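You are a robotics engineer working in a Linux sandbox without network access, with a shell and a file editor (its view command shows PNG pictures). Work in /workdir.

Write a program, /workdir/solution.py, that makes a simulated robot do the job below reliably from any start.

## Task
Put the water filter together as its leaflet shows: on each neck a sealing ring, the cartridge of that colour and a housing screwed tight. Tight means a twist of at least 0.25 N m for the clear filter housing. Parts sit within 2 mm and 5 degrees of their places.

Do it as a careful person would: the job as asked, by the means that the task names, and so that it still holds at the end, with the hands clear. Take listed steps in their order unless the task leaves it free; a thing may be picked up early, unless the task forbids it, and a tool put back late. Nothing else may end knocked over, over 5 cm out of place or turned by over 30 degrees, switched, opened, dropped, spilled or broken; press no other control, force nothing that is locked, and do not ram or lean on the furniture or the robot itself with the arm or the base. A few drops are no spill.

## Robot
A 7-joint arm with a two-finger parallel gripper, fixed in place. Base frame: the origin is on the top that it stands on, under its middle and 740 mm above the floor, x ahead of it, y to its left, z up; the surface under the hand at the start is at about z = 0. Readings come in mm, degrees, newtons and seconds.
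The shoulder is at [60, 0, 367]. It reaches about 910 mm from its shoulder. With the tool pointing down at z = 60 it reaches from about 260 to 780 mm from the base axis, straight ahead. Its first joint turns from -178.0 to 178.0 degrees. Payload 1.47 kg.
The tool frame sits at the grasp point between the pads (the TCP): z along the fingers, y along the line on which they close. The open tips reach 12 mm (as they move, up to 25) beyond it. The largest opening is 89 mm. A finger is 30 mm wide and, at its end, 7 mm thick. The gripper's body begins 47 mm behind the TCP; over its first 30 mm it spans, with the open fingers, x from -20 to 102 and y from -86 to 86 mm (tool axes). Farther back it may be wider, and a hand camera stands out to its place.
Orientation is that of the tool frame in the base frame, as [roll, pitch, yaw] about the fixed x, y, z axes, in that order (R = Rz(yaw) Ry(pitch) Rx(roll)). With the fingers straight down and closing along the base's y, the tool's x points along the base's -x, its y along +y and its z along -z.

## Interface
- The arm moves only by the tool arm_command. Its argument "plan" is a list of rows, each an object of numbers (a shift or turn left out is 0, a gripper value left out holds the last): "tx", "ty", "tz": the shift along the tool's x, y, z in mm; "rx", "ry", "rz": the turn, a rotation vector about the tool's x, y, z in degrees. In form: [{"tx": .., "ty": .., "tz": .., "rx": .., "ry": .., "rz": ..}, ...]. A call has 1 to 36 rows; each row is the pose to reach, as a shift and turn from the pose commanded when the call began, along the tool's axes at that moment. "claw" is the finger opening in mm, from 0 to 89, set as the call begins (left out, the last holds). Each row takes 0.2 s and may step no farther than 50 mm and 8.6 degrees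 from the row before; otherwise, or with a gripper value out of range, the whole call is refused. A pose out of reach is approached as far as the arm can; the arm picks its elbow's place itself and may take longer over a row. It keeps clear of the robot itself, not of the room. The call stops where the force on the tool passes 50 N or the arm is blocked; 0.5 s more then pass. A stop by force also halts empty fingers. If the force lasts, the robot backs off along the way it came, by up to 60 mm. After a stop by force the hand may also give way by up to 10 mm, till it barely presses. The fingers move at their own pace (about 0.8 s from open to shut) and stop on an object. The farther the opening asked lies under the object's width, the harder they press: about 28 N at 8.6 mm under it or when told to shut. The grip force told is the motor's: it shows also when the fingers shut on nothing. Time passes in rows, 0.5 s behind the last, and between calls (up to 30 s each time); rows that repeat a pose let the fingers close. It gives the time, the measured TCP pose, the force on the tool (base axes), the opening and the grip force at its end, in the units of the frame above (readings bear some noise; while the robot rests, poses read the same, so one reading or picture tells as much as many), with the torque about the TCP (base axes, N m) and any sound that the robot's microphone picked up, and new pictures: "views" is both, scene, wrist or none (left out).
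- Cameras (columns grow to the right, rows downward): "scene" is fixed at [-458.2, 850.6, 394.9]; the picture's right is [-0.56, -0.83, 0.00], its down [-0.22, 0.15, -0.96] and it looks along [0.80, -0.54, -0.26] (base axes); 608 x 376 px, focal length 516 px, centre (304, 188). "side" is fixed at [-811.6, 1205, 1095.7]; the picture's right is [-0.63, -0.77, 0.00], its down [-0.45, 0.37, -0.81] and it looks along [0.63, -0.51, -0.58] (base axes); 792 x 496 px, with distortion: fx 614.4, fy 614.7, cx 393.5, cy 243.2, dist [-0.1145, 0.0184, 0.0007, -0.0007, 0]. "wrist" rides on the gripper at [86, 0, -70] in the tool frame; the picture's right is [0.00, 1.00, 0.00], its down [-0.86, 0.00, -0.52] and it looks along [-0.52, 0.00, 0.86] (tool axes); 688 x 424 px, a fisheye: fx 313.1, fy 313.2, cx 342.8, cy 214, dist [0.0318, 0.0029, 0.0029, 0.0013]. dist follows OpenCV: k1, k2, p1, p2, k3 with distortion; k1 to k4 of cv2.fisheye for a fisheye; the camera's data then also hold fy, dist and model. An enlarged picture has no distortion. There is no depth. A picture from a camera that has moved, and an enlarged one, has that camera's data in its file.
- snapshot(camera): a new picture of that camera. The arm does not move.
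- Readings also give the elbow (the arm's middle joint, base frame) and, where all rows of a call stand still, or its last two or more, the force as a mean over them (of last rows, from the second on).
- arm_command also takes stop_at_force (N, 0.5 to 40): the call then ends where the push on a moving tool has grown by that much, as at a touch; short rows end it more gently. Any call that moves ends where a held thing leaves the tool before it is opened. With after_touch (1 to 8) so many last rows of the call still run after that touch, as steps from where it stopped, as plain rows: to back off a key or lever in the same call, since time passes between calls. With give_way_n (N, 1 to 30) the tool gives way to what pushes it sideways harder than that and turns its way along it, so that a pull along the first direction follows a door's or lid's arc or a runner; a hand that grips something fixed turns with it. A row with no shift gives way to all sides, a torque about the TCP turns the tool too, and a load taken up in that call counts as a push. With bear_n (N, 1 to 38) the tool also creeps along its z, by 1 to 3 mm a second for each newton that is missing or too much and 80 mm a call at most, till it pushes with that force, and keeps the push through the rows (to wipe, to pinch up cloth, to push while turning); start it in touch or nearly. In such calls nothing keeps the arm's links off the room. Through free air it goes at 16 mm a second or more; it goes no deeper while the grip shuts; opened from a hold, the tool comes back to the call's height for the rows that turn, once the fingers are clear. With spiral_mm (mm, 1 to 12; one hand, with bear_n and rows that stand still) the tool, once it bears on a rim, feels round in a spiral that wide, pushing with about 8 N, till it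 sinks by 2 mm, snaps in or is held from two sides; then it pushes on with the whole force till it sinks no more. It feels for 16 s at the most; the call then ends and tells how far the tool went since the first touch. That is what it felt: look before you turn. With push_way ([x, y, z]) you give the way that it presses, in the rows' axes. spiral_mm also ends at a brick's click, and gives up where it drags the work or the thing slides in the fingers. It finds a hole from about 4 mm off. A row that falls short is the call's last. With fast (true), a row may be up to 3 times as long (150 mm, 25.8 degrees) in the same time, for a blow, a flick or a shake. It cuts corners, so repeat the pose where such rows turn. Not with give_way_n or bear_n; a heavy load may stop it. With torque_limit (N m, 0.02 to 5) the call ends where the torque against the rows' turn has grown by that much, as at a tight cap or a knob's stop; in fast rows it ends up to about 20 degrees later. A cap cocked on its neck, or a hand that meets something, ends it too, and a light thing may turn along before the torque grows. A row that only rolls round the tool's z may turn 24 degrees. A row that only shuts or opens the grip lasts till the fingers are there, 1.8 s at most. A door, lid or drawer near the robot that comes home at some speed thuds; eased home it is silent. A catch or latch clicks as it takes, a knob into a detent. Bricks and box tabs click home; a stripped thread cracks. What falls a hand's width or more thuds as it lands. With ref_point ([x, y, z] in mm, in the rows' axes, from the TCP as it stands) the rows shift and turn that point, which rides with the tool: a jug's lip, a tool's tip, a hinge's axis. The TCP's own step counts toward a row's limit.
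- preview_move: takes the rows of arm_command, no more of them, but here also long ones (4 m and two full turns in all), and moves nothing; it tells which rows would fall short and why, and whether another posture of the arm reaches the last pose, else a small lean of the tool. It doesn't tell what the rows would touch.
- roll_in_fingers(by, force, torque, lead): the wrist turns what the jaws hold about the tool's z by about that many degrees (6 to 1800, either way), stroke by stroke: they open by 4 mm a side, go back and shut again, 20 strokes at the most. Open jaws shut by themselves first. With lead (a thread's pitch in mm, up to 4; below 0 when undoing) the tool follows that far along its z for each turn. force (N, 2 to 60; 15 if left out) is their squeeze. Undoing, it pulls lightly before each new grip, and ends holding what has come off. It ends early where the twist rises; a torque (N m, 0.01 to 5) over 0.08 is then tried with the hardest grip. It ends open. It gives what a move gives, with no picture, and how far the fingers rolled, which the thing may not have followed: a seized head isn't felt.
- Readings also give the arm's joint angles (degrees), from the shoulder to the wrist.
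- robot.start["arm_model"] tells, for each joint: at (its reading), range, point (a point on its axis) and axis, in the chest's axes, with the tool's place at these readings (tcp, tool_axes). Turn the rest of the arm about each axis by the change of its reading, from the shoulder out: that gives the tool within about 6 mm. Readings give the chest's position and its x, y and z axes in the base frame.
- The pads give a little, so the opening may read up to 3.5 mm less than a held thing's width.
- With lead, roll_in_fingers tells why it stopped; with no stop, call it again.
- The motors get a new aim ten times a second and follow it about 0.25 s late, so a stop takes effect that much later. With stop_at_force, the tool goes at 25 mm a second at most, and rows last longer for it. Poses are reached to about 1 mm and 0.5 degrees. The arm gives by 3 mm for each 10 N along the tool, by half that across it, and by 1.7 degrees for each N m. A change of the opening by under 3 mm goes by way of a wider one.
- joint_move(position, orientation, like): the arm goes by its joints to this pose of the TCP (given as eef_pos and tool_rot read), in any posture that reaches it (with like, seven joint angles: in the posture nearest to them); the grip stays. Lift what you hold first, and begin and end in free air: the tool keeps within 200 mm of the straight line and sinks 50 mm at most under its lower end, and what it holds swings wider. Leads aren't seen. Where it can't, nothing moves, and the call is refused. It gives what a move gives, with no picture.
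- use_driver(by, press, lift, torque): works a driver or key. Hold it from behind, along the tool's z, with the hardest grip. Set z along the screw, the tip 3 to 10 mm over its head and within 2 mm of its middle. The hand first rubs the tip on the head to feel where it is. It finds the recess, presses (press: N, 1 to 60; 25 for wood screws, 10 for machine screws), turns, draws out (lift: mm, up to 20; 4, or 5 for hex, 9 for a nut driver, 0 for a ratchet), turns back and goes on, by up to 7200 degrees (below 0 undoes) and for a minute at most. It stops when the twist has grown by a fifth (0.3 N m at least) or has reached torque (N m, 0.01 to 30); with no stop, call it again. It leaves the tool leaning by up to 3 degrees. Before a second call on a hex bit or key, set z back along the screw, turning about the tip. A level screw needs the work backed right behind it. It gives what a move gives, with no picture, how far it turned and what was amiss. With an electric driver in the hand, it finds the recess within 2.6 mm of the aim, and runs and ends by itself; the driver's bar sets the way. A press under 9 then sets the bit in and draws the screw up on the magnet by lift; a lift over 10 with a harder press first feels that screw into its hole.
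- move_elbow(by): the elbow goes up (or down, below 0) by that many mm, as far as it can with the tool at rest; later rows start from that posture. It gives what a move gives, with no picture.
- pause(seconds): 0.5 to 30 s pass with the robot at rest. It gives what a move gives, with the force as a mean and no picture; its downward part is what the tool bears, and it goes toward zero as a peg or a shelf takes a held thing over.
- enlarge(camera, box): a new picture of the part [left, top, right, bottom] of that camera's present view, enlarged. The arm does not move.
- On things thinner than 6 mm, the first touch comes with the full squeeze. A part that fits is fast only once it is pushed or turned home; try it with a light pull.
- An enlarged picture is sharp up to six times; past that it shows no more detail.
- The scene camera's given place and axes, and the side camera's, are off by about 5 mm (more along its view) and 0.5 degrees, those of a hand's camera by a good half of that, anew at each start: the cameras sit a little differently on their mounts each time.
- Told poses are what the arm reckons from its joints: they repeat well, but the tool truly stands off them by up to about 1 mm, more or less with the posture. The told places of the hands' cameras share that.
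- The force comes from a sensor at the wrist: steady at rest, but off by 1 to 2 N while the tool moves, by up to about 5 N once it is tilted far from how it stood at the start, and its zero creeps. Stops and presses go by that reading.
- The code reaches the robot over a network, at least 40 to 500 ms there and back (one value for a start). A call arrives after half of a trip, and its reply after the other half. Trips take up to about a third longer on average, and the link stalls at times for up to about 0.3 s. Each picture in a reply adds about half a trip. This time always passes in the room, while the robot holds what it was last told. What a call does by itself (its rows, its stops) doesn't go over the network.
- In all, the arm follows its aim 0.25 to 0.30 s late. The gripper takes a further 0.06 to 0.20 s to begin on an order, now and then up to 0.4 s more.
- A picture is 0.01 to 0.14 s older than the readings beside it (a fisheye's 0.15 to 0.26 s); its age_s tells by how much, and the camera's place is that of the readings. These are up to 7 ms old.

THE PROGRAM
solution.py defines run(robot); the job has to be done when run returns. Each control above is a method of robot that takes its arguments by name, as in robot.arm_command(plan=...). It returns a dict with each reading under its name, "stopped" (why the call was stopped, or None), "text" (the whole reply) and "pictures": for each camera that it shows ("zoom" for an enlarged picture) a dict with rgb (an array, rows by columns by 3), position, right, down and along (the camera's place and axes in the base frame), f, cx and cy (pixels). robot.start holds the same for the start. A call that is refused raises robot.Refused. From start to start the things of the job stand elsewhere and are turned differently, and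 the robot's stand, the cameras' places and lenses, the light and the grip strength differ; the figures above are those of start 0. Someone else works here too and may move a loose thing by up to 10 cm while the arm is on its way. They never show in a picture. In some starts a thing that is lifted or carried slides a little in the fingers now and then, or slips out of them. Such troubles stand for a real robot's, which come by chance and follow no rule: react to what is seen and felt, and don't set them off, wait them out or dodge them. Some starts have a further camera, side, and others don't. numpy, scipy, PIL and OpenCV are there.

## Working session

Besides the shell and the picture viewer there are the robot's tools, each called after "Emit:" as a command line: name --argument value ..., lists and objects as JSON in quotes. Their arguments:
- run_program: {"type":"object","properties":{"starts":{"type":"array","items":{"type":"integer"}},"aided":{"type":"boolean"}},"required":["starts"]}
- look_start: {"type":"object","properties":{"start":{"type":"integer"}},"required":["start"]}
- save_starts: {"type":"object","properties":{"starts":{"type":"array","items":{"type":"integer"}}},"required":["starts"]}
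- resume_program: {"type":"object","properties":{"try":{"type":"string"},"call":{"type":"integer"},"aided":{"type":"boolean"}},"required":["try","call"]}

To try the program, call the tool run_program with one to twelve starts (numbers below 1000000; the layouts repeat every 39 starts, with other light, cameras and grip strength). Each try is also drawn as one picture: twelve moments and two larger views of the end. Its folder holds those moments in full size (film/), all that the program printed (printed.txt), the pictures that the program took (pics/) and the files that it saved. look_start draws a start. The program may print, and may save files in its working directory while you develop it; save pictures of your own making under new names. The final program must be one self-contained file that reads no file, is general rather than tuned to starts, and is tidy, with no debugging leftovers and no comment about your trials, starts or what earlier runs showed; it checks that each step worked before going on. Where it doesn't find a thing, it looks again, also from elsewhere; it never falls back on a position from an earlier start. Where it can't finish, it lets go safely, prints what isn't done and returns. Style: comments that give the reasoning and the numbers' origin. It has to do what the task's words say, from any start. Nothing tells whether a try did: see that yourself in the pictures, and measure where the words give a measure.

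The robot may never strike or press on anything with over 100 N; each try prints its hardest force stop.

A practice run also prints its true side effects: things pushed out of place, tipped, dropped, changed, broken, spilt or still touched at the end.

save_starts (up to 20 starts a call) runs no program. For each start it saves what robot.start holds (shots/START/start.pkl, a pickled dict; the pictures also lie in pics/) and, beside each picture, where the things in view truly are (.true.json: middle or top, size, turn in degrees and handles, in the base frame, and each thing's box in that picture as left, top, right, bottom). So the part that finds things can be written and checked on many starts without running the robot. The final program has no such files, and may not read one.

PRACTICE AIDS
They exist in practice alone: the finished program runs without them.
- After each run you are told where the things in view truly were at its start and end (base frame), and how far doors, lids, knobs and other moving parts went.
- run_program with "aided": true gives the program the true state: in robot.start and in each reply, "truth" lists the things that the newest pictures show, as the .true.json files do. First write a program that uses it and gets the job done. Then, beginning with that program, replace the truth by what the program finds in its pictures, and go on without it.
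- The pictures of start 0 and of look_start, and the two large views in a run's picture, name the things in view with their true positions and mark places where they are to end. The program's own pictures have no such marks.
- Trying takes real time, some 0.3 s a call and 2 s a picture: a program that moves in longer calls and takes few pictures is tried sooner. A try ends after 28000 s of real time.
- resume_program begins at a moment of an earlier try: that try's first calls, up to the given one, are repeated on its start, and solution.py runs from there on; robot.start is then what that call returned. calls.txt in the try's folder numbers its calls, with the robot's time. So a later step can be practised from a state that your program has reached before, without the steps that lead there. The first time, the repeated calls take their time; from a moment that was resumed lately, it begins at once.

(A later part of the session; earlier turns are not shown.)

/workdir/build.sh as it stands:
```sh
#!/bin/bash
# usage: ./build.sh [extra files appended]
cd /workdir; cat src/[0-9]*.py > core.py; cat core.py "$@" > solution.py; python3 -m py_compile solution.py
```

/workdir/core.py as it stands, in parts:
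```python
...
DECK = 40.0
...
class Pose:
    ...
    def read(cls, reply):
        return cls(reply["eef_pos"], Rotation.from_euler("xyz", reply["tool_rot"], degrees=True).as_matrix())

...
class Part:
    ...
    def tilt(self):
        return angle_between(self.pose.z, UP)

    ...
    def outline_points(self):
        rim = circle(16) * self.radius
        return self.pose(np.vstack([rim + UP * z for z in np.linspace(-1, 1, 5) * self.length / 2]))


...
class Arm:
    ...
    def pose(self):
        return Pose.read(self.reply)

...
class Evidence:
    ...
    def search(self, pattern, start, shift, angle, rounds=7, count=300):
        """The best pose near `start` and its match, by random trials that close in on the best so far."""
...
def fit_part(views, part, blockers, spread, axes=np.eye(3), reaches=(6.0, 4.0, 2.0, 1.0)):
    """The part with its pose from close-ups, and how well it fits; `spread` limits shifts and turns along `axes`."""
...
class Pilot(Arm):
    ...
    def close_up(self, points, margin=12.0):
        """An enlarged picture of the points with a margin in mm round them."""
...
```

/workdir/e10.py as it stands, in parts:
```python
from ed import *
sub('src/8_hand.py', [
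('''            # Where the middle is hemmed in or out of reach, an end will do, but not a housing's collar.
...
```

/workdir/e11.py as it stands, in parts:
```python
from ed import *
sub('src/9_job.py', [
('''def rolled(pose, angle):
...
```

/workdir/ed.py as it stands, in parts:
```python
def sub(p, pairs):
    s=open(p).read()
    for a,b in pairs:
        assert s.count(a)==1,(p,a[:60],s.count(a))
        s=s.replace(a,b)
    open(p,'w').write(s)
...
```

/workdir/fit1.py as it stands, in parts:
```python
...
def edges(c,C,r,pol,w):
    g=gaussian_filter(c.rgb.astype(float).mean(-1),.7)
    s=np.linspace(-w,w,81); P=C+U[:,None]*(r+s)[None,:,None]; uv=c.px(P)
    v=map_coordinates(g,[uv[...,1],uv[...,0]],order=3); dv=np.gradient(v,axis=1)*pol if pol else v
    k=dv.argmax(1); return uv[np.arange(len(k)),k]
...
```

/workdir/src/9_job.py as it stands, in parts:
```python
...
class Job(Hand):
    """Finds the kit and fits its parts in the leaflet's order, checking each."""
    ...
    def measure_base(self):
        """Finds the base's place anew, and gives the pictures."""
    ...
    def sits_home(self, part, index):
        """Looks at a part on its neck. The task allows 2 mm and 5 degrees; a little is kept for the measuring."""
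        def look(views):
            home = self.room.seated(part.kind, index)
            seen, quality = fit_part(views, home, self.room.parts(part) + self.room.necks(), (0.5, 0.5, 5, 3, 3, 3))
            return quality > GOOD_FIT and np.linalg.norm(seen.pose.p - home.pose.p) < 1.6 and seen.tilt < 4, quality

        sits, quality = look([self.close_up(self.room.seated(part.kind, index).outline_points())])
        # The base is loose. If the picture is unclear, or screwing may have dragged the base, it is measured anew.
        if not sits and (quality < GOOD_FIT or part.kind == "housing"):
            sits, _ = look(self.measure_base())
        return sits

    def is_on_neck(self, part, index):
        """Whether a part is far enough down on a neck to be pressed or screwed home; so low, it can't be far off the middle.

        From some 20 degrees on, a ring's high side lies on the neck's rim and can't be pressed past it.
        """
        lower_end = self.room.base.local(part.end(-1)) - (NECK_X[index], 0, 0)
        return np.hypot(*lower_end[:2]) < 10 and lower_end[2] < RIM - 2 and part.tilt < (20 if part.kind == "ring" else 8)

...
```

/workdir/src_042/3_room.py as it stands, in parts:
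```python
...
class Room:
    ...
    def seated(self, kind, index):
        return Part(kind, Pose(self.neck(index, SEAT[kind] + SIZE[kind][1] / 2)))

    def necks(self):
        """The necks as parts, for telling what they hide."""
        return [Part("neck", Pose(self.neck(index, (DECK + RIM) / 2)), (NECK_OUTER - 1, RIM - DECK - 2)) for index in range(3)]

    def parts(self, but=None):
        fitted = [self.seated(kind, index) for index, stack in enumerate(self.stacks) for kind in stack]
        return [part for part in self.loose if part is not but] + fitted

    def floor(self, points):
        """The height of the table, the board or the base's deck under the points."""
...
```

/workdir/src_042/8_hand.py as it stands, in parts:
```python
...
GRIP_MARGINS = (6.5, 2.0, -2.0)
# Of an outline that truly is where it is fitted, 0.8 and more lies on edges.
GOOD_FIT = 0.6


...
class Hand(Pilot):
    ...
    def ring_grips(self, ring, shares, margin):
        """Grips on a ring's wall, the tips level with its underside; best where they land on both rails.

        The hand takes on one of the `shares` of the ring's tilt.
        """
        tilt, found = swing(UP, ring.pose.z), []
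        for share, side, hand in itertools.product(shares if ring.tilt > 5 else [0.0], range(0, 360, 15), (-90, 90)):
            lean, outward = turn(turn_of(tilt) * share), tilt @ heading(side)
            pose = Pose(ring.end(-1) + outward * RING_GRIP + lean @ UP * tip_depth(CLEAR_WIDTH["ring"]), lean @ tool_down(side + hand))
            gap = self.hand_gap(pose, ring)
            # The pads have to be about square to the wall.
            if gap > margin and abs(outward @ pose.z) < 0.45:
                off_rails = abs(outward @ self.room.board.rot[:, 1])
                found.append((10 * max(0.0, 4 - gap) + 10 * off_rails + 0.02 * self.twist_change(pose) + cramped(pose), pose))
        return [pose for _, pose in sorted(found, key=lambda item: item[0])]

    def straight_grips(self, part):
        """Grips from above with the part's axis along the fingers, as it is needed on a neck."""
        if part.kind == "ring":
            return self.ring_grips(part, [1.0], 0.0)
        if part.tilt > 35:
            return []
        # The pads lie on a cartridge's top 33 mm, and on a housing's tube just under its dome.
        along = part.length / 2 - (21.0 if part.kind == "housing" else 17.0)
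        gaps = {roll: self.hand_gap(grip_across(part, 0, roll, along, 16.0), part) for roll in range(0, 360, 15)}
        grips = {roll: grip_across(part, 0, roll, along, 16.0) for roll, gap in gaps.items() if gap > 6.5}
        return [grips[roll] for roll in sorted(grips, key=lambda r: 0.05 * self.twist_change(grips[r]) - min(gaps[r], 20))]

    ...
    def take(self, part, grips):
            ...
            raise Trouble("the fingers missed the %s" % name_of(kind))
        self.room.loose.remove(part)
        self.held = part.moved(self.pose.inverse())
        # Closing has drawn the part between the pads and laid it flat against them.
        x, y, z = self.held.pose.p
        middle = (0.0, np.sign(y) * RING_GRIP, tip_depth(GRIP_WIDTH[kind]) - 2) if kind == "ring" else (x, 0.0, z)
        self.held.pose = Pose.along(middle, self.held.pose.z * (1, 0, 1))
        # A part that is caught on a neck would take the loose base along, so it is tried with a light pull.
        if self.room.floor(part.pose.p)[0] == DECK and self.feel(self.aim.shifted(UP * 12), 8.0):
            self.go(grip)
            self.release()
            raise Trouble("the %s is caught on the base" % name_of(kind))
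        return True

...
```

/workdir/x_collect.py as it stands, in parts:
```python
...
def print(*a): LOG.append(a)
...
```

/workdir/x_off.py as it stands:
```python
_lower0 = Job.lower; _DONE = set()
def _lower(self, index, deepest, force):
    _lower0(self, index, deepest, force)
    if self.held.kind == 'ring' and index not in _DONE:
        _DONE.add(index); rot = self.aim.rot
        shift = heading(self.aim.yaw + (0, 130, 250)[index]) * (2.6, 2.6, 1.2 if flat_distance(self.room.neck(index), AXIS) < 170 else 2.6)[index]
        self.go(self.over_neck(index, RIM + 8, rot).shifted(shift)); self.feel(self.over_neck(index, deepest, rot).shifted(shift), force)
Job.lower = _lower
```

View /workdir/m.png

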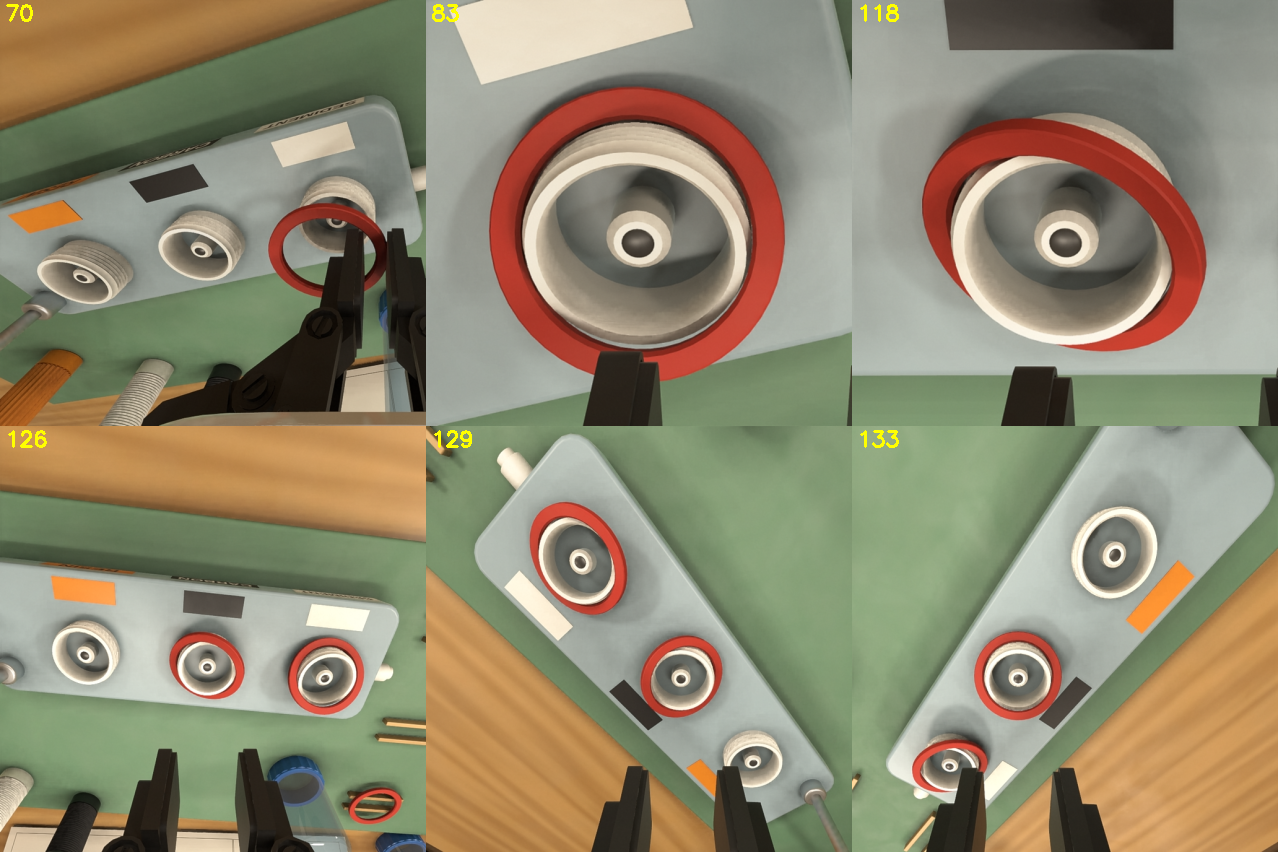

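```bash
cd /workdir && cat > t_sit.py <<'E'
import glob,re,collections,numpy as np
st=collections.defaultdict(list)
for f in sorted(glob.glob('runs/03[3-9]_*/log.txt')+glob.glob('runs/04*/log.txt')):
    L=open(f).read().split('\n')
    for i,l in enumerate(L):
        m=re.search(r'>sits_home \((\w+)@',l)
        if m:
            kind=m.group(1); fits=[]
            for l2 in L[i+1:]:
                k=re.search(r'fit_part  -> \(\w+@\[(.*?)\]/\[(.*?)\], ([\d.]+)\)',l2)
                if k: fits.append((float(k.group(1).split()[2]),float(k.group(3))))
                if 'sits_home' in l2:
                    st[kind,'True' in l2,len(fits)].append((fits,f[5:17],l.split()[0])); break
for k,v in sorted(st.items()):
    q=np.array([x[0][-1][1] for x in v if x[0]]); z=np.array([x[0][-1][0] for x in v if x[0]])
    if len(q): print(k,len(v),'q',np.round(np.percentile(q,[0,5,25,50,100]),2),'z',np.round(np.percentile(z,[0,5,50,95,100]),1))
for k,v in sorted(st.items()):
    if k[1]: print(k,sorted(v,key=lambda x:x[0][-1][1])[:5])
print(sorted(st['ring',False,1],key=lambda x:-x[0][-1][1])[:8])
E
python3 t_sit.py
```

```text
('black', True, 1) 26 q [0.91 0.91 0.92 0.95 0.97] z [78.7 78.7 79.3 79.9 80. ]
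('housing', True, 1) 60 q [0.74 0.87 0.89 0.92 1.  ] z [93.3 94.1 94.9 95.5 96.1]
('housing', True, 2) 18 q [0.78 0.8  0.81 0.84 0.89] z [94.  94.3 94.8 95.2 95.5]
('orange', True, 1) 26 q [0.97 0.99 1.   1.   1.  ] z [79.6 79.6 80.1 80.4 80.6]
('ring', False, 1) 20 q [0.61 0.64 0.71 0.82 1.  ] z [43.9 44.  47.6 49.8 50. ]
('ring', False, 2) 13 q [0.39 0.42 0.55 0.65 0.94] z [40.7 41.5 46.  51.2 51.4]
('ring', True, 1) 93 q [0.76 0.91 0.95 0.96 1.  ] z [40.9 41.3 42.  42.6 43.4]
('white', True, 1) 26 q [0.92 0.92 0.95 0.96 0.98] z [79.1 79.1 79.8 80.2 80.3]
('black', True, 1) [([(79.3, 0.91)], '037_start83/', '399'), ([(79.5, 0.91)], '037_start94/', '410'), ([(79.1, 0.91)], '038_start118', '206'), ([(79.2, 0.92)], '034_start70/', '424'), ([(79.3, 0.92)], '038_start124', '360')]
('housing', True, 1) [([(93.7, 0.74)], '038_start134', '394'), ([(93.3, 0.75)], '038_start128', '406'), ([(95.0, 0.87)], '034_start77/', '405'), ([(94.5, 0.87)], '037_start90/', '567'), ([(96.1, 0.87)], '038_start124', '672')]
('housing', True, 2) [([(91.4, 0.41), (94.7, 0.78)], '037_start94/', '791'), ([(99.4, 0.52), (94.9, 0.8)], '037_start94/', '529'), ([(94.2, 0.52), (95.1, 0.8)], '038_start146', '575'), ([(93.4, 0.42), (94.8, 0.81)], '037_start80/', '664'), ([(92.5, 0.34), (94.5, 0.81)], '038_start123', '898')]
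('orange', True, 1) [([(80.2, 0.97)], '037_start72/', '232'), ([(79.8, 0.99)], '033_start67/', '169'), ([(79.6, 0.99)], '034_start44/', '269'), ([(79.7, 0.99)], '037_start63/', '339'), ([(80.2, 0.99)], '038_start124', '398')]
('ring', True, 1) [([(43.2, 0.76)], '037_start94/', '287'), ([(43.2, 0.78)], '045_start159', '68'), ([(42.3, 0.9)], '037_start48/', '69'), ([(41.8, 0.91)], '038_start121', '56'), ([(42.2, 0.91)], '038_start121', '118')]
('white', True, 1) [([(79.8, 0.92)], '037_start90/', '214'), ([(79.8, 0.92)], '038_start131', '225'), ([(79.1, 0.94)], '038_start123', '245'), ([(79.8, 0.94)], '038_start149', '179'), ([(79.5, 0.95)], '033_start91/', '242')]
[([(49.7, 1.0)], '037_start83/', '240'), ([(49.2, 1.0)], '037_start83/', '290'), ([(49.8, 1.0)], '045_start159', '298'), ([(49.3, 0.98)], '037_start66/', '159'), ([(50.0, 0.98)], '038_start143', '270'), ([(49.1, 0.97)], '038_start123', '85'), ([(48.2, 0.97)], '038_start140', '69'), ([(48.5, 0.93)], '038_start134', '95')]
```

```bash
cd /workdir && for r in 159 174 192; do echo == $r; grep -n "measure_part (ring\|>press_home\|>take\|!\(take\|place\|press\|fit\)\|sits_home  ->\|>place\|fit_base\|>set_down\|STOP\|SOUND" runs/045_start$r/log.txt | cut -d: -f2- | cut -c1-120 | awk '{ $2=""; $3=""; print }' | grep -v "fit_base.*0.9[0-9])$" | grep -v "!fit" | sed -n 1,200p | (if [ $r = 159 ]; then tail -42; else cat; fi); done
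```

```text
== 159
48   measure_part (ring@[ 529.6 -185.2 22. ]/[ 0. 0. 57.], 1.00)
48   >take (ring@[ 529.6 -185.2 22. ]/[ 0. 0. 57.])
55   >place (0)
69   sits_home -> True
75   measure_part (ring@[ 529.5 -280.2 21.8]/[ 0. 0. 57.], 1.00)
75   >take (ring@[ 529.5 -280.2 21.8]/[ 0. 0. 57.])
82   >place (1)
111   sits_home -> False
117   measure_part (ring@[ 328.7 -220.8 51.3]/[-15. -15. 53.], 0.90)
117   >take (ring@[ 328.7 -220.8 51.3]/[-15. -15. 53.])
125   !take Trouble('the ring slipped out of the fingers')
167   measure_part (ring@[ 328.7 -220.9 51.3]/[-15. -14. 53.], 0.89)
167   >take (ring@[ 328.7 -220.9 51.3]/[-15. -14. 53.])
176   !take Trouble('the ring slipped out of the fingers')
242   measure_part (ring@[ 529.2 -375.1 21.9]/[ 0. -0. 57.], 1.00)
242   >take (ring@[ 529.2 -375.1 21.9]/[ 0. -0. 57.])
249   >place (2)
280   sits_home -> False
286   measure_part (ring@[ 245.2 -219.2 51.4]/[14. 12. 54.], 0.93)
286   >press_home (ring@[ 245.2 -219.2 51.4]/[14. 12. 54.], 2)
299   sits_home -> False
312   measure_part (ring@[ 244.8 -220. 50.2]/[10. 5. 56.], 0.90)
312   >press_home (ring@[ 244.8 -220. 50.2]/[10. 5. 56.], 2)
324   sits_home -> True
336   measure_part (ring@[ 328.6 -220.9 51.4]/[-15. -15. 53.], 0.89)
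336   >take (ring@[ 328.6 -220.9 51.4]/[-15. -15. 53.])
345   !take Trouble('the fingers missed the ring')
391   measure_part (ring@[ 330.7 -219.9 51.9]/[20. 7. 53.], 0.94)
391   >take (ring@[ 330.7 -219.9 51.9]/[20. 7. 53.])
399   STOP stopped in row 1: the held thing left the tool; the commanded pose is now the measured one
400   !take Trouble('the fingers missed the ring')
466   measure_part (ring@[ 326.1 -219. 53.3]/[-23. 9. 52.], 0.94)
466   >take (ring@[ 326.1 -219. 53.3]/[-23. 9. 52.])
479   >place (1)
491   !place Trouble('the ring does not go onto its neck')
491   >set_down ()
569   measure_part (ring@[ 314. -344.9 13.4]/[ 0. -0. 57.], 1.00)
569   >take (ring@[ 314. -344.9 13.4]/[ 0. -0. 57.])
577   >place (1)
587   sits_home -> True
== 174
56   measure_part (ring@[ 329.2 -183.9 22.4]/[ 0. -0. 57.], 1.00)
56   >take (ring@[ 329.2 -183.9 22.4]/[ 0. -0. 57.])
64   >place (0)
73   fit_base -> (P[ 129.3 -217.8 0.2]/y179.6/l0, 1.00)
82   sits_home -> False
95   measure_part (ring@[ 213.9 -217.1 50.8]/[-13. 14. 54.], 0.85)
95   >press_home (ring@[ 213.9 -217.1 50.8]/[-13. 14. 54.], 0)
102   sits_home -> True
112   measure_part (ring@[ 329.5 -278.7 22.2]/[ 0. -0. 57.], 1.00)
112   >take (ring@[ 329.5 -278.7 22.2]/[ 0. -0. 57.])
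120   >place (1)
153   sits_home -> False
159   measure_part (ring@[ 129. -219.9 52. ]/[ -7. -20. 53.], 0.94)
159   >take (ring@[ 129. -219.9 52. ]/[ -7. -20. 53.])
167   !take Trouble('the fingers missed the ring')
242   measure_part (ring@[ 129.3 -215.8 53.7]/[ 1. -24. -52.], 0.85)
242   >take (ring@[ 129.3 -215.8 53.7]/[-1. 24. 52.])
243   >take (ring@[ 129.3 -215.8 53.7]/[-1. 24. 52.])
255   >set_down ()
330   measure_part (ring@[ 329. -374.6 23. ]/[ 0. 0. 57.], 1.00)
330   >take (ring@[ 329. -374.6 23. ]/[ 0. 0. 57.])
338   >place (2)
371   sits_home -> False
377   measure_part (ring@[ 46.1 -224.3 52.1]/[ 6. -18. 54.], 0.96)
377   >press_home (ring@[ 46.1 -224.3 52.1]/[ 6. -18. 54.], 2)
406   sits_home -> False
412   measure_part (ring@[ 45.9 -223.4 49.1]/[ -7. -14. 55.], 0.88)
412   >press_home (ring@[ 45.9 -223.4 49.1]/[ -7. -14. 55.], 2)
425   sits_home -> True
431   measure_part (ring@[ 123. -228. 53.2]/[ 24. -1. -52.], 1.00)
431   >take (ring@[ 123. -228. 53.2]/[-24. 1. 52.])
440   >place (1)
450   sits_home -> False
456   measure_part (ring@[ 131. -228.4 49.5]/[-11. 2. 56.], 0.88)
456   >press_home (ring@[ 131. -228.4 49.5]/[-11. 2. 56.], 1)
463   sits_home -> True
== 192
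40   measure_part (ring@[184.2 330.2 21.6]/[-0. 0. 57.], 1.00)
40   >take (ring@[184.2 330.2 21.6]/[-0. 0. 57.])
48   >place (0)
57   fit_base -> (P[218.7 130.2 -0.1]/y-90.5/l0, 1.00)
68   sits_home -> False
80   measure_part (ring@[218.5 215.9 51.5]/[-15. 15. 53.], 0.91)
80   >take (ring@[218.5 215.9 51.5]/[-15. 15. 53.])
88   !take Trouble('the ring slipped out of the fingers')
130   measure_part (ring@[219.4 215.6 50.9]/[-14. 15. 53.], 0.93)
130   >take (ring@[219.4 215.6 50.9]/[-14. 15. 53.])
131   >take (ring@[219.4 215.6 50.9]/[-14. 15. 53.])
131   >take (ring@[219.4 215.6 50.9]/[-14. 15. 53.])
147   !take Trouble('the ring is caught on the base')
232   measure_part (ring@[279.5 330.1 21.2]/[-0. 1. 57.], 1.00)
232   >take (ring@[279.5 330.1 21.2]/[-0. 1. 57.])
240   >place (1)
276   sits_home -> False
282   measure_part (ring@[221.6 128.8 51. ]/[ 14. -14. 54.], 0.87)
282   >take (ring@[221.6 128.8 51. ]/[ 14. -14. 54.])
296   !take Trouble('the fingers missed the ring')
381   measure_part (ring@[221.3 128.9 41.6]/[ -1. -0. -57.], 0.75)
381   >press_home (ring@[221.3 128.9 41.6]/[ 1. 0. 57.], 1)
393   sits_home -> True
399   measure_part (ring@[220.5 215.3 51.4]/[ 16. -14. -53.], 0.94)
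399   >take (ring@[220.5 215.3 51.4]/[-16. 14. 53.])
412   >place (0)
444   sits_home -> False
450   measure_part (ring@[222.7 214.5 51.5]/[15. -3. 55.], 0.96)
450   >press_home (ring@[222.7 214.5 51.5]/[15. -3. 55.], 0)
461   sits_home -> True
471   measure_part (ring@[374.3 330.3 21.4]/[ 0. 0. 57.], 1.00)
471   >take (ring@[374.3 330.3 21.4]/[ 0. 0. 57.])
479   >place (2)
506   sits_home -> True
```

```bash
cd /workdir && export OMP_NUM_THREADS=1 OPENBLAS_NUM_THREADS=1 && ./build.sh >/dev/null; python3 t_hang.py; cat runs/043_start174/printed.txt; cat t_rings2.py | head -40; python3 t_rings2.py | tail -40
```

```text
[ 129.4 -218.9    0.3] 179.69208703218237 0.9690189328743546
(344, 347) q0.89 z51.3 tilt 16 low side at -179 off 0.2 high underside 55.3
(462, 465) q0.84 z50.0 tilt 12 low side at -179 off -0.2 high underside 52.3
(546, 549) q0.87 z52.7 tilt 24 low side at -165 off 1.5 high underside 59.4
(625, 628) q0.94 z53.8 tilt 26 low side at -170 off 5.3 high underside 61.5
(662, 665) q0.88 z53.3 tilt 25 low side at 161 off 3.0 high underside 60.6
(761, 764) q0.92 z53.3 tilt 25 low side at -159 off 3.0 high underside 60.7
(798, 801) q0.88 z53.0 tilt 24 low side at 171 off 2.7 high underside 59.9
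(985, 988) q0.85 z52.6 tilt 23 low side at 165 off 2.0 high underside 59.1
Looking again, because the ring slipped out of the fingers
Looking again, because the ring slipped out of the fingers
Looking again, because the ring does not sit home
Looking again, because row 8 steps farther than a row can; nothing moved
Looking again, because the ring does not sit home
Looking again, because the ring does not sit home
Looking again, because the ring does not sit home
Looking again, because the fingers missed the ring
The filter is put together.
import glob,re,sys,numpy as np
np.set_printoptions(suppress=True,precision=1,linewidth=200)
vec=lambda s:np.array(s.split(),float)
for f in sorted(glob.glob('runs/0[3-9]*/log.txt')):
    L=open(f).read().split('\n')
    for i,l in enumerate(L):
        if '>press_home (ring' in l:
            p,a=re.search(r'ring@\[(.*?)\]/\[(.*?)\]',l).groups(); p,a=vec(p),vec(a)
            k=i+1
            while 'sits_home  ->' not in L[k] and '!' not in L[k]: k+=1
            base=[b for b in L[:i][::-1] if 'fit_base' in b][0]; bp=vec(re.search(r'P\[(.*?)\]',base).group(1)); by=float(re.search(r'/y([-\d.]+)',base).group(1))
            idx=int(re.search(r', (\d)\)',l).group(1)); neck=bp+np.array([np.cos(np.radians(by)),np.sin(np.radians(by)),0])*(idx-1)*85
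            t=np.hypot(*a[:2]); u=a[:2]/max(t,1e-6)
            w=[re.search(r'\| P\[(.*?)\]',b).group(1).split()[2] for b in L[i:k] if ' feel ' in b or 'push_down' in b]
            print(f.split('/')[1][:12],l.split()[0],idx,'z%.1f'%p[2],'tilt %.0f'%np.degrees(np.arcsin(min(1,t/57.3))),'off toward low %.1f'%((p-neck)[:2]@u),w,L[k][15:].strip()[:60])
030_start52 137 1 z50.2 tilt 10 off toward low 0.1 ['67.7', '67.5'] sits_home  -> True
030_start52 188 2 z50.4 tilt 14 off toward low 0.2 ['79.6', '77.'] sits_home  -> False
030_start52 233 2 z50.1 tilt 10 off toward low -0.1 ['68.', '67.5'] sits_home  -> True
032_start59 124 2 z49.7 tilt 10 off toward low -0.1 ['67.6', '67.3'] sits_home  -> True
034_start55 200 2 z51.1 tilt 20 off toward low 0.9 ['81.3', '73.8'] sits_home  -> True
034_start60 122 1 z51.2 tilt 14 off toward low -0.5 ['77.9', '67.'] sits_home  -> True
034_start60 177 2 z51.9 tilt 15 off toward low -0.6 ['79.9', '78.9'] sits_home  -> False
034_start60 247 2 z51.1 tilt 14 off toward low -0.0 ['80.9', '77.1'] sits_home  -> True
034_start77 93 1 z50.3 tilt 12 off toward low 0.2 ['81.2', '67.6'] sits_home  -> True
037_start63 159 2 z50.8 tilt 14 off toward low 0.0 ['82.5', '67.1'] sits_home  -> True
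037_start66 172 2 z50.9 tilt 11 off toward low -0.6 ['67.8', '67.1'] sits_home  -> True
037_start72 126 2 z48.4 tilt 13 off toward low -0.2 ['67.7', '67.3'] sits_home  -> True
037_start83 247 2 z49.8 tilt 10 off toward low -0.3 ['67.5', '66.9'] sits_home  -> True
037_start83 297 1 z49.9 tilt 9 off toward low -0.3 ['68.', '66.9'] sits_home  -> True
037_start94 172 0 z48.9 tilt 13 off toward low -1.9 ['68.1', '67.1'] sits_home  -> True
037_start94 226 1 z49.7 tilt 14 off toward low -0.2 [] !press_home Trouble("something is in the hand's way at the n
037_start94 275 1 z49.3 tilt 14 off toward low 0.2 ['68.1', '67.3'] sits_home  -> True
038_start123 92 0 z49.6 tilt 10 off toward low -0.2 ['80.1', '66.9'] sits_home  -> True
038_start123 199 2 z50.9 tilt 12 off toward low -0.0 ['73.3', '67.4'] sits_home  -> True
038_start124 268 2 z50.0 tilt 11 off toward low -0.1 ['73.6', '64.7'] sits_home  -> True
038_start128 82 0 z48.9 tilt 14 off toward low -0.1 ['73.4', '66.7'] sits_home  -> True
038_start131 73 0 z50.3 tilt 12 off toward low -0.3 ['73.4', '67.5'] sits_home  -> True
038_start131 140 2 z50.8 tilt 12 off toward low 0.0 ['72.7', '67.5'] sits_home  -> True
038_start134 64 0 z50.0 tilt 13 off toward low -0.4 ['73.3', '66.9'] sits_home  -> True
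038_start134 107 1 z49.8 tilt 13 off toward low 0.0 ['74.2', '66.8'] sits_home  -> True
038_start140 76 0 z48.7 tilt 12 off toward low -0.2 ['73.9', '66.5'] sits_home  -> True
038_start143 283 1 z50.5 tilt 11 off toward low -0.6 ['73.3', '67.1'] sits_home  -> True
045_start159 286 2 z51.4 tilt 19 off toward low 0.6 ['80.6'] sits_home  -> False
045_start159 312 2 z50.2 tilt 11 off toward low -0.1 ['67.2'] sits_home  -> True
045_start174 95 0 z50.8 tilt 19 off toward low 1.2 ['67.3'] sits_home  -> True
045_start174 377 2 z52.1 tilt 19 off toward low 1.2 ['67.8'] sits_home  -> False
045_start174 412 2 z49.1 tilt 16 off toward low 0.6 ['67.5'] sits_home  -> True
045_start174 456 1 z49.5 tilt 11 off toward low -0.2 ['67.5'] sits_home  -> True
045_start192 381 1 z41.6 tilt 1 off toward low 0.6 ['67.7'] sits_home  -> True
045_start192 450 0 z51.5 tilt 15 off toward low 0.7 ['67.5'] sits_home  -> True
```

```bash
cd /workdir && cat src/2_arm.py | sed -n 130,291p
```

```text
    def solve(self, pose, joints):
        """The least change of the joints that reaches the pose, as the arm itself picks it; else None."""
        for _ in range(14):
            joints = np.clip(joints, self.limits[:, 0] + 3, self.limits[:, 1] - 3)
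            tool, jacobian = self.jacobian(joints)
            error = np.r_[pose.p - tool.p, cv2.Rodrigues(pose.rot @ tool.rot.T)[0].ravel() * 200]
            if np.linalg.norm(error) < 0.5:
                return joints
            change = np.degrees(jacobian.T @ np.linalg.solve(jacobian @ jacobian.T + 30 * np.eye(6), error))
            joints = joints + change * min(1.0, 25.0 / np.abs(change).max())
        return None

    def postures(self, pose):
        """All kinds of joints that reach a pose with the elbow high, within the joints' ranges or not.

        The wrist stands 76 mm to one side of the tool's axis. Mostly that is the robot's side,
        but places near the robot are only reached with the wrist swung round, and the elbow with it.
        """
        points, _, tool = self.stretched
        links = np.array([points[3] - points[1], points[5] - points[3]])
        lengths = np.linalg.norm(links, axis=1)
        centre = pose((0, 0, -WRIST)) - points[1]
        sideways = unit(np.cross(pose.z, heading(bearing(centre))))
        around = wrap(np.arange(0, 360, 2.0))
        offset = circle(len(around))[:, :2] @ [np.cross(sideways, pose.z), sideways]
        wrist, hinge = centre - 76 * offset, np.cross(offset, pose.z)
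        # Shoulder, elbow and wrist make a triangle, which swivels till the forearm is square to the wrist's hinge.
        span, line = np.linalg.norm(wrist, axis=1, keepdims=True), unit(wrist)
        with np.errstate(invalid="ignore", divide="ignore"):
            corners = np.arccos((lengths ** 2 + span ** 2 - lengths[::-1] ** 2) / (2 * lengths * span))
            slopes = np.arccos(line[:, 2:]) + corners * (-1, 1) - np.arctan2(links[:, 0], links[:, 2])
            forearm = unit(wrist * (1, 1, 0)) * np.sin(slopes[:, 1:]) + UP * np.cos(slopes[:, 1:])
            fixed = line * (forearm * line).sum(1, keepdims=True)
            a, b, c = ((vector * hinge).sum(1, keepdims=True) for vector in (forearm - fixed, np.cross(line, forearm), fixed))
            swivels = wrap(np.degrees(np.arctan2(b, a) + np.arccos(-c / np.hypot(a, b)) * (-1, 1)))
        taken = []
        for i, swivel in sorted(((i, swivels[i, k]) for i, k in np.argwhere(np.abs(swivels) < 70)), key=lambda item: abs(item[1])):
            if all(max(abs(around[i] - other), abs(swivel - swivelled)) > 12 for other, swivelled in taken):
                taken.append((around[i], swivel))
                upper, fore = np.degrees(slopes[i])
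                upper_arm, lower_arm = (turn(line[i] * swivel) @ turn(UP * bearing(line[i])) @ turn((0, slope, 0)) for slope in (upper, fore))
                yield np.r_[shoulder_joints(upper_arm), fore - upper, wrist_joints(lower_arm.T @ pose.rot @ tool.rot.T, hinge[i] @ lower_arm)]

    def track(self, path, joints):
        """The joints at the start and along the path; None if the arm would fall short."""
        found = [joints]
        for pose in path:
            found.append(self.solve(pose, found[-1]))
            if found[-1] is None:
                return None
        return found

    def link_balls(self, joints):
        """The wrist, the forearm, which runs back along the fifth axis, the elbow with its motor on the right, and the upper arm's end."""
        points, axes, tool = self.chain(joints)
        wrist = [np.r_[tool((0, 0, -z)), 50] for z in (205, 245)]
        forearm = [np.r_[points[5] - axes[4] * back, 65] for back in range(0, 301, 60)]
        return np.array(wrist + forearm + [np.r_[points[3], 58], np.r_[points[3] - axes[3] * 55, 52], np.r_[points[2], 45]])


class Arm:
    """Sends poses of the base frame to the robot and keeps the latest readings."""

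    def __init__(self, robot):
        self.robot = robot
        self.kinematics = Kinematics(robot.start)
        self.reply = robot.start
        self.aim = Pose.read(robot.start)
        # The part in the fingers, with its pose in the tool frame.
        self.held = None

    @property
    def pose(self):
        return Pose.read(self.reply)

    @property
    def joints(self):
        return np.array(self.reply["joint angles"], float)

    @property
    def opening(self):
        return self.reply["gripper_width"]

    def rows(self, poses):
        rows, last = [], np.zeros(3)
        for pose in poses:
            rotation = turn_of(self.aim.rot.T @ pose.rot)
            # Past half a turn the vector flips; the long way round keeps the rows continuous.
            other = rotation - 360 * unit(rotation)
            last = other if np.linalg.norm(other - last) < np.linalg.norm(rotation - last) else rotation
            values = np.r_[self.aim.local(pose.p), last]
            rows.append(dict(zip(("tx", "ty", "tz", "rx", "ry", "rz"), map(float, values))))
        return rows

    def can_follow(self, poses):
        picked = [poses[i] for i in sorted(set(np.linspace(0, len(poses) - 1, 36).round().astype(int)))]
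        try:
            return "fall short" not in self.robot.preview_move(plan=self.rows(picked))["text"]
        except self.robot.Refused:
            return False

    def take_reply(self, reply):
        """Notes a reply; the fingers close further as soon as a held part has left them."""
        self.reply = reply
        if self.held is not None and self.opening < GRIP_WIDTH[self.held.kind] - 7:
            name, self.held = name_of(self.held.kind), None
            self.rejoin()
            raise Trouble("the %s slipped out of the fingers" % name)

    def send(self, poses, **options):
        """Follows the poses; returns why it stopped early, or None. A row may step 50 mm and 8.6 degrees at most."""
        poses = [pose for a, b in zip([self.aim] + poses, poses) for pose in straight(a, b, 48.0, 8.2)]
        for first in range(0, len(poses), 36):
            chunk = poses[first:first + 36]
            reply = self.robot.arm_command(plan=self.rows(chunk), **options)
            self.aim = Pose.read(reply) if reply["stopped"] else chunk[-1]
            self.take_reply(reply)
            if reply["stopped"]:
                return reply["stopped"]
        return None

    def follow(self, poses):
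        """Follows the poses through free air and comes to rest, so that pictures are sharp."""
        stopped = self.send(poses + poses[-1:])
        miss, twist = self.pose.p - self.aim.p, turn_of(self.aim.rot.T @ self.pose.rot)
        # The joints stick within about 1 mm of their aim. More than that is a true offset; of less, a third is taken for one.
        share = 1.0 if np.linalg.norm(miss) > 2 or np.linalg.norm(twist) > 1.5 else 0.33
        self.aim = Pose(self.aim.p + miss * share, self.aim.rot @ turn(twist * share))
        if stopped or np.linalg.norm(miss) > 10:
            raise Trouble("the arm did not arrive: %s" % (stopped or "it fell short"))

    def go(self, goal, step=30.0):
        self.follow(straight(self.aim, goal, step))

    def go_by_joints(self, pose, joints):
        orientation = Rotation.from_matrix(pose.rot).as_euler("xyz", degrees=True)
        reply = self.robot.joint_move(position=pose.p.tolist(), orientation=orientation.tolist(), like=joints.tolist())
        self.aim = Pose.read(reply)
        self.take_reply(reply)
        if reply["stopped"]:
            raise Trouble("the arm did not arrive: " + reply["stopped"])

    def feel(self, goal, force, slow=10.0):
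        """Goes toward a pose in a guarded move, the last `slow` mm at 7 mm a second; True if something pushed back."""
        way = goal.p - self.aim.p
        near = goal.shifted(-unit(way) * min(slow, np.linalg.norm(way)))
        return self.send(straight(self.aim, near, 4.5) + straight(near, goal, 1.4) + [goal], stop_at_force=force) is not None

    def push_down(self, force, **options):
        self.send([self.aim] * 15, bear_n=force, push_way=(-UP @ self.aim.rot).tolist(), **options)

    def claw(self, opening):
        self.held = None
        self.send([self.aim], claw=float(opening))

    def open_to(self, opening):
        if abs(self.opening - opening) > 1.5:
            self.claw(opening)

    def rejoin(self):
        """Takes the measured pose for the aim: friction and pushing make the two drift apart."""
        self.aim = self.pose
```

```bash
cd /workdir && cat > e12.py <<'E'
from ed import *
sub('src/8_hand.py', [('''# Of an outline that truly is where it is fitted, 0.8 and more lies on edges.
GOOD_FIT = 0.6
''','''# Of an outline that truly is where it is fitted, 0.8 and more lies on edges, and 0.9 in a single picture from near by.
GOOD_FIT, CLEAR_FIT = 0.6, 0.85
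'''),
('''            return self.ring_grips(part, [1.0], 0.0)
''','''            # On a neck the hand stays upright, or its lower finger would land on the rim too early.
            return self.ring_grips(part, [float(self.room.floor(part.pose.p)[0] < DECK)], 0.0)
''')])
sub('src/9_job.py', [('''        def look(views):
            home = self.room.seated(part.kind, index)
            seen, quality = fit_part(views, home, self.room.parts(part) + self.room.necks(), (0.5, 0.5, 5, 3, 3, 3))
            return quality > GOOD_FIT and np.linalg.norm(seen.pose.p - home.pose.p) < 1.6 and seen.tilt < 4, quality

        sits, quality = look([self.close_up(self.room.seated(part.kind, index).outline_points())])
        # The base is loose. If the picture is unclear, or screwing may have dragged the base, it is measured anew.
        if not sits and (quality < GOOD_FIT or part.kind == "housing"):
            sits, _ = look(self.measure_base())
        return sits
''','''        def look(views):
            home = self.room.seated(part.kind, index)
            seen, quality = fit_part(views, home, self.room.parts(part) + self.room.necks(), (0.5, 0.5, 5, 3, 3, 3))
            return np.linalg.norm(seen.pose.p - home.pose.p) < 1.6 and seen.tilt < 4, quality

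        sits, quality = look([self.close_up(self.room.seated(part.kind, index).outline_points())])
        if quality > CLEAR_FIT and (sits or part.kind != "housing"):
            return sits
        # From one side a ring that hangs askew can look almost seated, and screwing may have dragged the loose base.
        sits, quality = look(self.measure_base())
        return sits and quality > GOOD_FIT
'''),
('''        From some 20 degrees on, a ring's high side lies on the neck's rim and can't be pressed past it.
        """''','''        From 19 degrees on, a ring's high side lies on the neck's rim, and from 23 on it can't be pressed past
        it. In between, pressing and taking it off have turns.
        """
        steepest = (23, 19)[self.failures % 2] if part.kind == "ring" else 8'''),
('''part.tilt < (20 if part.kind == "ring" else 8)''','''part.tilt < steepest''')])
E
python3 e12.py && cat > x_alt.py <<'E'
_on0 = Job.is_on_neck
def _on(self, part, index):
    return _on0(self, part, index) and not (index == 1 and part.tilt > 19.5)
Job.is_on_neck = _on
E
export OMP_NUM_THREADS=1 OPENBLAS_NUM_THREADS=1; ./build.sh; cat t_retake.py; timeout 500 python3 t_retake.py 3,1 18,1 36,0 2>&1 | tail -20; sed -n 1,103p src/3_room.py
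```

```text
import sys; A=sys.argv[1:]
from t_dbg import *
for s,idx in [tuple(map(int,a.split(','))) for a in A]:
    for low in (0,90,180,270):
      job=setup(s,[0,-20,0,140,0,50,0],w=46); room=job.room; r=flat_distance(room.neck(idx),AXIS)
      room.loose=[p for p in room.loose if p.kind!='ring']; room.stacks=[['ring'] if i!=idx else [] for i in range(3)]
      part=Part('ring',Pose.along(room.neck(idx,53.3)+heading(low)*3,turn(heading(low+90)*25)@UP)); room.loose.append(part); t=time.time(); got=[]
      f=job.feel; job.feel=lambda g,*a,**k:(got.append(g),f(g,*a,**k))[1]
      try:
        job.fetch(part); g=got[0]; o=g((0,0,23))-part.pose.p
        print(s,idx,'r%.0f'%r,'low-vs-out %.0f'%wrap(low-bearing(room.neck(idx)-AXIS)),'lean %.0f'%angle_between(g.z,-UP),'grip from high %.0f'%wrap(bearing(o)-low-180),'gap %.1f'%job.hand_gap(g,part),'sets',job.sets,'%.0fs'%(time.time()-t),flush=True)
      except Trouble as e: print(s,idx,'r%.0f'%r,'low-vs-out %.0f'%wrap(low-bearing(room.neck(idx)-AXIS)),'FAIL',e,'%.0fs'%(time.time()-t),flush=True)
3 1 r348 low-vs-out 39 lean 0 grip from high 0 gap 8.5 sets 0 0s
3 1 r348 low-vs-out 129 lean 0 grip from high -60 gap 4.0 sets 0 0s
3 1 r348 low-vs-out -141 lean 0 grip from high 0 gap 8.5 sets 0 0s
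3 1 r348 low-vs-out -51 lean 0 grip from high -60 gap 4.0 sets 0 0s
18 1 r230 low-vs-out 72 lean 0 grip from high 16 gap 8.2 sets 0 2s
18 1 r230 low-vs-out 162 lean 0 grip from high 46 gap 5.9 sets 0 2s
18 1 r230 low-vs-out -108 lean 0 grip from high -16 gap 8.2 sets 0 2s
18 1 r230 low-vs-out -18 lean 0 grip from high 60 gap 4.0 sets 0 2s
36 0 r267 low-vs-out -54 lean 0 grip from high -60 gap 4.0 sets 0 2s
36 0 r267 low-vs-out 36 lean 0 grip from high 16 gap 8.2 sets 0 2s
36 0 r267 low-vs-out 126 lean 0 grip from high 46 gap 5.9 sets 0 2s
36 0 r267 low-vs-out -144 lean 0 grip from high 16 gap 8.2 sets 0 2s


# ---------------------------------------------------------------- room to move

def box_distance(points, low, high):
    outside = np.maximum(low - points, points - high)
    return np.linalg.norm(np.maximum(outside, 0), axis=-1) + np.minimum(outside.max(-1), 0)


def cylinder_distance(points, radius, low, high):
    outside = np.stack([np.hypot(points[:, 0], points[:, 1]) - radius,
                        np.maximum(low - points[:, 2], points[:, 2] - high)], -1)
    return np.linalg.norm(np.maximum(outside, 0), axis=-1) + np.minimum(outside.max(-1), 0)


def segment_distance(points, a, b):
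    share = np.clip((points - a) @ (b - a) / ((b - a) @ (b - a)), 0, 1)
    return np.linalg.norm(points - a - share[:, None] * (b - a), axis=-1)


def part_distance(points, part):
    return cylinder_distance(part.pose.local(points), part.radius, -part.length / 2, part.length / 2)


class Room:
    """What is known to stand around: the board, the base, the leaflet and the parts."""

    def __init__(self):
        self.board = self.base = self.leaflet = self.napkin = None
        self.loose = []
        self.stacks = [[] for _ in NECK_X]
        # Till things have been found, anything under this height may be in the way.
        self.unknown_height = LEAFLET_HEIGHT

    def neck(self, index, z=0.0):
        return self.base((NECK_X[index], 0, z))

    def seated(self, kind, index):
        return Part(kind, Pose(self.neck(index, SEAT[kind] + SIZE[kind][1] / 2)))

    def necks(self):
        """The necks as parts, for telling what they hide."""
        return [Part("neck", Pose(self.neck(index, (DECK + RIM) / 2)), (NECK_OUTER - 1, RIM - DECK - 2)) for index in range(3)]

    def parts(self, but=None):
        fitted = [self.seated(kind, index) for index, stack in enumerate(self.stacks) for kind in stack]
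        return [part for part in self.loose if part is not but] + fitted

    def floor(self, points):
        """The height of the table, the board or the base's deck under the points."""
        points = np.atleast_2d(points)
        height = np.where((np.abs(self.board.local(points)[:, :2]) < BOARD_HALF).all(1), BOARD_TOP, 0.0)
        if self.base is not None:
            inside = self.base.local(points)[:, :2]
            height[((inside > BODY_LOW) & (inside < BODY_HIGH)).all(1)] = DECK
        return height

    def support_distance(self, points):
        """The distance from what parts rest on: the table, the board, its rails and the base with its necks."""
        on_board = self.board.local(points)
        x, y, z = on_board.T
        by_rail = np.c_[x - RAILS_X, np.minimum(np.abs(y), np.abs(np.abs(y) - RAILS_APART)), z]
        found = [z, box_distance(on_board, np.r_[-BOARD_HALF, -50], np.r_[BOARD_HALF, BOARD_TOP]),
                 box_distance(by_rail, RAIL_LOW, RAIL_HIGH)]
        if self.base is not None:
            on_base = self.base.local(points)
            found.append(box_distance(on_base, np.r_[BODY_LOW, 0], np.r_[BODY_HIGH, DECK]))
            found += [cylinder_distance(on_base - (x, 0, 0), THREAD_RADIUS, 0, RIM) for x in NECK_X]
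        return np.min(found, 0)

    def fixture_distance(self, points, stand=True, napkin=True):
        """The distance from the walls, the shelf, the mast, the robot's stand, the napkin, the tap and the leaflet."""
        on_board = self.board.local(points)
        found = [TABLE_HALF[1] - on_board[:, 1], TABLE_HALF[0] - on_board[:, 0],
                 np.maximum(80 - on_board[:, 1], 735 - points[:, 2]), points[:, 2] - self.unknown_height,
                 cylinder_distance(points - MAST, 27, 100, 1200)]
        if stand:
            found += [box_distance(points, PLATE_LOW, PLATE_HIGH), cylinder_distance(points, FOOT_RADIUS, 0, 70),
                      cylinder_distance(points - AXIS, COLUMN_RADIUS, 100, 400)]
        if napkin and self.napkin is not None:
            found.append(cylinder_distance(points - self.napkin[0], self.napkin[1], 0, 30))
        if self.base is not None:
            on_base = self.base.local(points)
            found += [segment_distance(on_base, a, b) - 5 for a, b in zip(TAP, TAP[1:])]
        if self.leaflet is not None:
            x, y, z = self.leaflet.local(points).T
            face = (z * LEAFLET_RUN - y * LEAFLET_HEIGHT) / np.hypot(LEAFLET_RUN, LEAFLET_HEIGHT)
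            gaps = np.stack([np.abs(x) - LEAFLET_HALF, np.max([face, y - LEAFLET_DEPTH, z - LEAFLET_HEIGHT], 0)], -1)
            found.append(np.linalg.norm(np.maximum(gaps, 0), axis=-1) + np.minimum(gaps.max(-1), 0))
        return np.min(found, 0)

    def clearance(self, balls, but=None, over_support=0.0, stand=True):
        """The narrowest gap between the balls and the room, leaving out the part `but`.

        The supports' heights are known much better than the rest, so the caller may credit
        the gap to them with `over_support`.
        """
        points = balls[:, :3]
        # The napkin gives way, so it does not bar the grip on a part that has fallen on it.
        on_napkin = but is not None and self.napkin is not None and flat_distance(but.pose.p, self.napkin[0]) < self.napkin[1]
        found = [self.fixture_distance(points, stand, not on_napkin), self.support_distance(points) + over_support]
        found += [part_distance(points, part) for part in self.parts(but)]
        return float((np.min(found, 0) - balls[:, 3]).min())
```

```bash
cd /workdir && cat > e13.py <<'E'
from ed import *
sub('src/8_hand.py', [('''the tips level with its underside; best where they land on both rails.

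        The hand takes on one of the `shares` of the ring's tilt.
''','''the tips level with its underside; the hand takes on one of the `shares` of the ring's tilt.

        They are best where the tips land on both rails or, on the base, at the ring's high side.
'''),
('''                off_rails = abs(outward @ self.room.board.rot[:, 1])
                found.append((10 * max(0.0, 4 - gap) + 10 * off_rails + 0.02''','''                aside = -10 * outward[2] if self.room.on_base(ring) else abs(outward @ self.room.board.rot[:, 1])
                found.append((10 * max(0.0, 4 - gap) + 10 * aside + 0.02'''),
('''[float(self.room.floor(part.pose.p)[0] < DECK)]''','''[0.0 if self.room.on_base(part) else 1.0]'''),
('''if self.room.floor(part.pose.p)[0] == DECK and self.feel''','''if self.room.on_base(part) and self.feel''')])
sub('src/3_room.py', [('''    def support_distance(self''','''    def on_base(self, part):
        return self.floor(part.pose.p)[0] == DECK

    def support_distance(self''')])
E
python3 e13.py; export OMP_NUM_THREADS=1 OPENBLAS_NUM_THREADS=1; ./build.sh; timeout 500 python3 t_retake.py 3,1 18,1 36,0 36,2 2>&1 | tail -20; ./build.sh dev_log.py x_off.py x_stop.py x_alt.py
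```

```text
3 1 r348 low-vs-out 39 lean 0 grip from high 0 gap 8.5 sets 0 0s
3 1 r348 low-vs-out 129 lean 0 grip from high 0 gap 8.5 sets 0 0s
3 1 r348 low-vs-out -141 lean 0 grip from high 0 gap 8.5 sets 0 0s
3 1 r348 low-vs-out -51 lean 0 grip from high 0 gap 8.5 sets 0 0s
18 1 r230 low-vs-out 72 lean 0 grip from high 16 gap 8.2 sets 0 2s
18 1 r230 low-vs-out 162 lean 0 grip from high 16 gap 8.2 sets 0 2s
18 1 r230 low-vs-out -108 lean 0 grip from high -16 gap 8.2 sets 0 2s
18 1 r230 low-vs-out -18 lean 0 grip from high 0 gap 8.5 sets 0 2s
36 0 r267 low-vs-out -54 lean 0 grip from high -16 gap 8.2 sets 0 2s
36 0 r267 low-vs-out 36 lean 0 grip from high 16 gap 8.2 sets 0 2s
36 0 r267 low-vs-out 126 lean 0 grip from high 0 gap 8.5 sets 0 2s
36 0 r267 low-vs-out -144 lean 0 grip from high 16 gap 8.2 sets 0 2s
36 2 r165 low-vs-out -16 lean 0 grip from high -88 gap -0.5 sets 0 2s
36 2 r165 low-vs-out 74 lean 0 grip from high 60 gap 4.0 sets 0 3s
36 2 r165 low-vs-out 164 lean 0 grip from high 16 gap 4.4 sets 0 2s
36 2 r165 low-vs-out -106 lean 0 grip from high -31 gap 7.3 sets 0 3s
```

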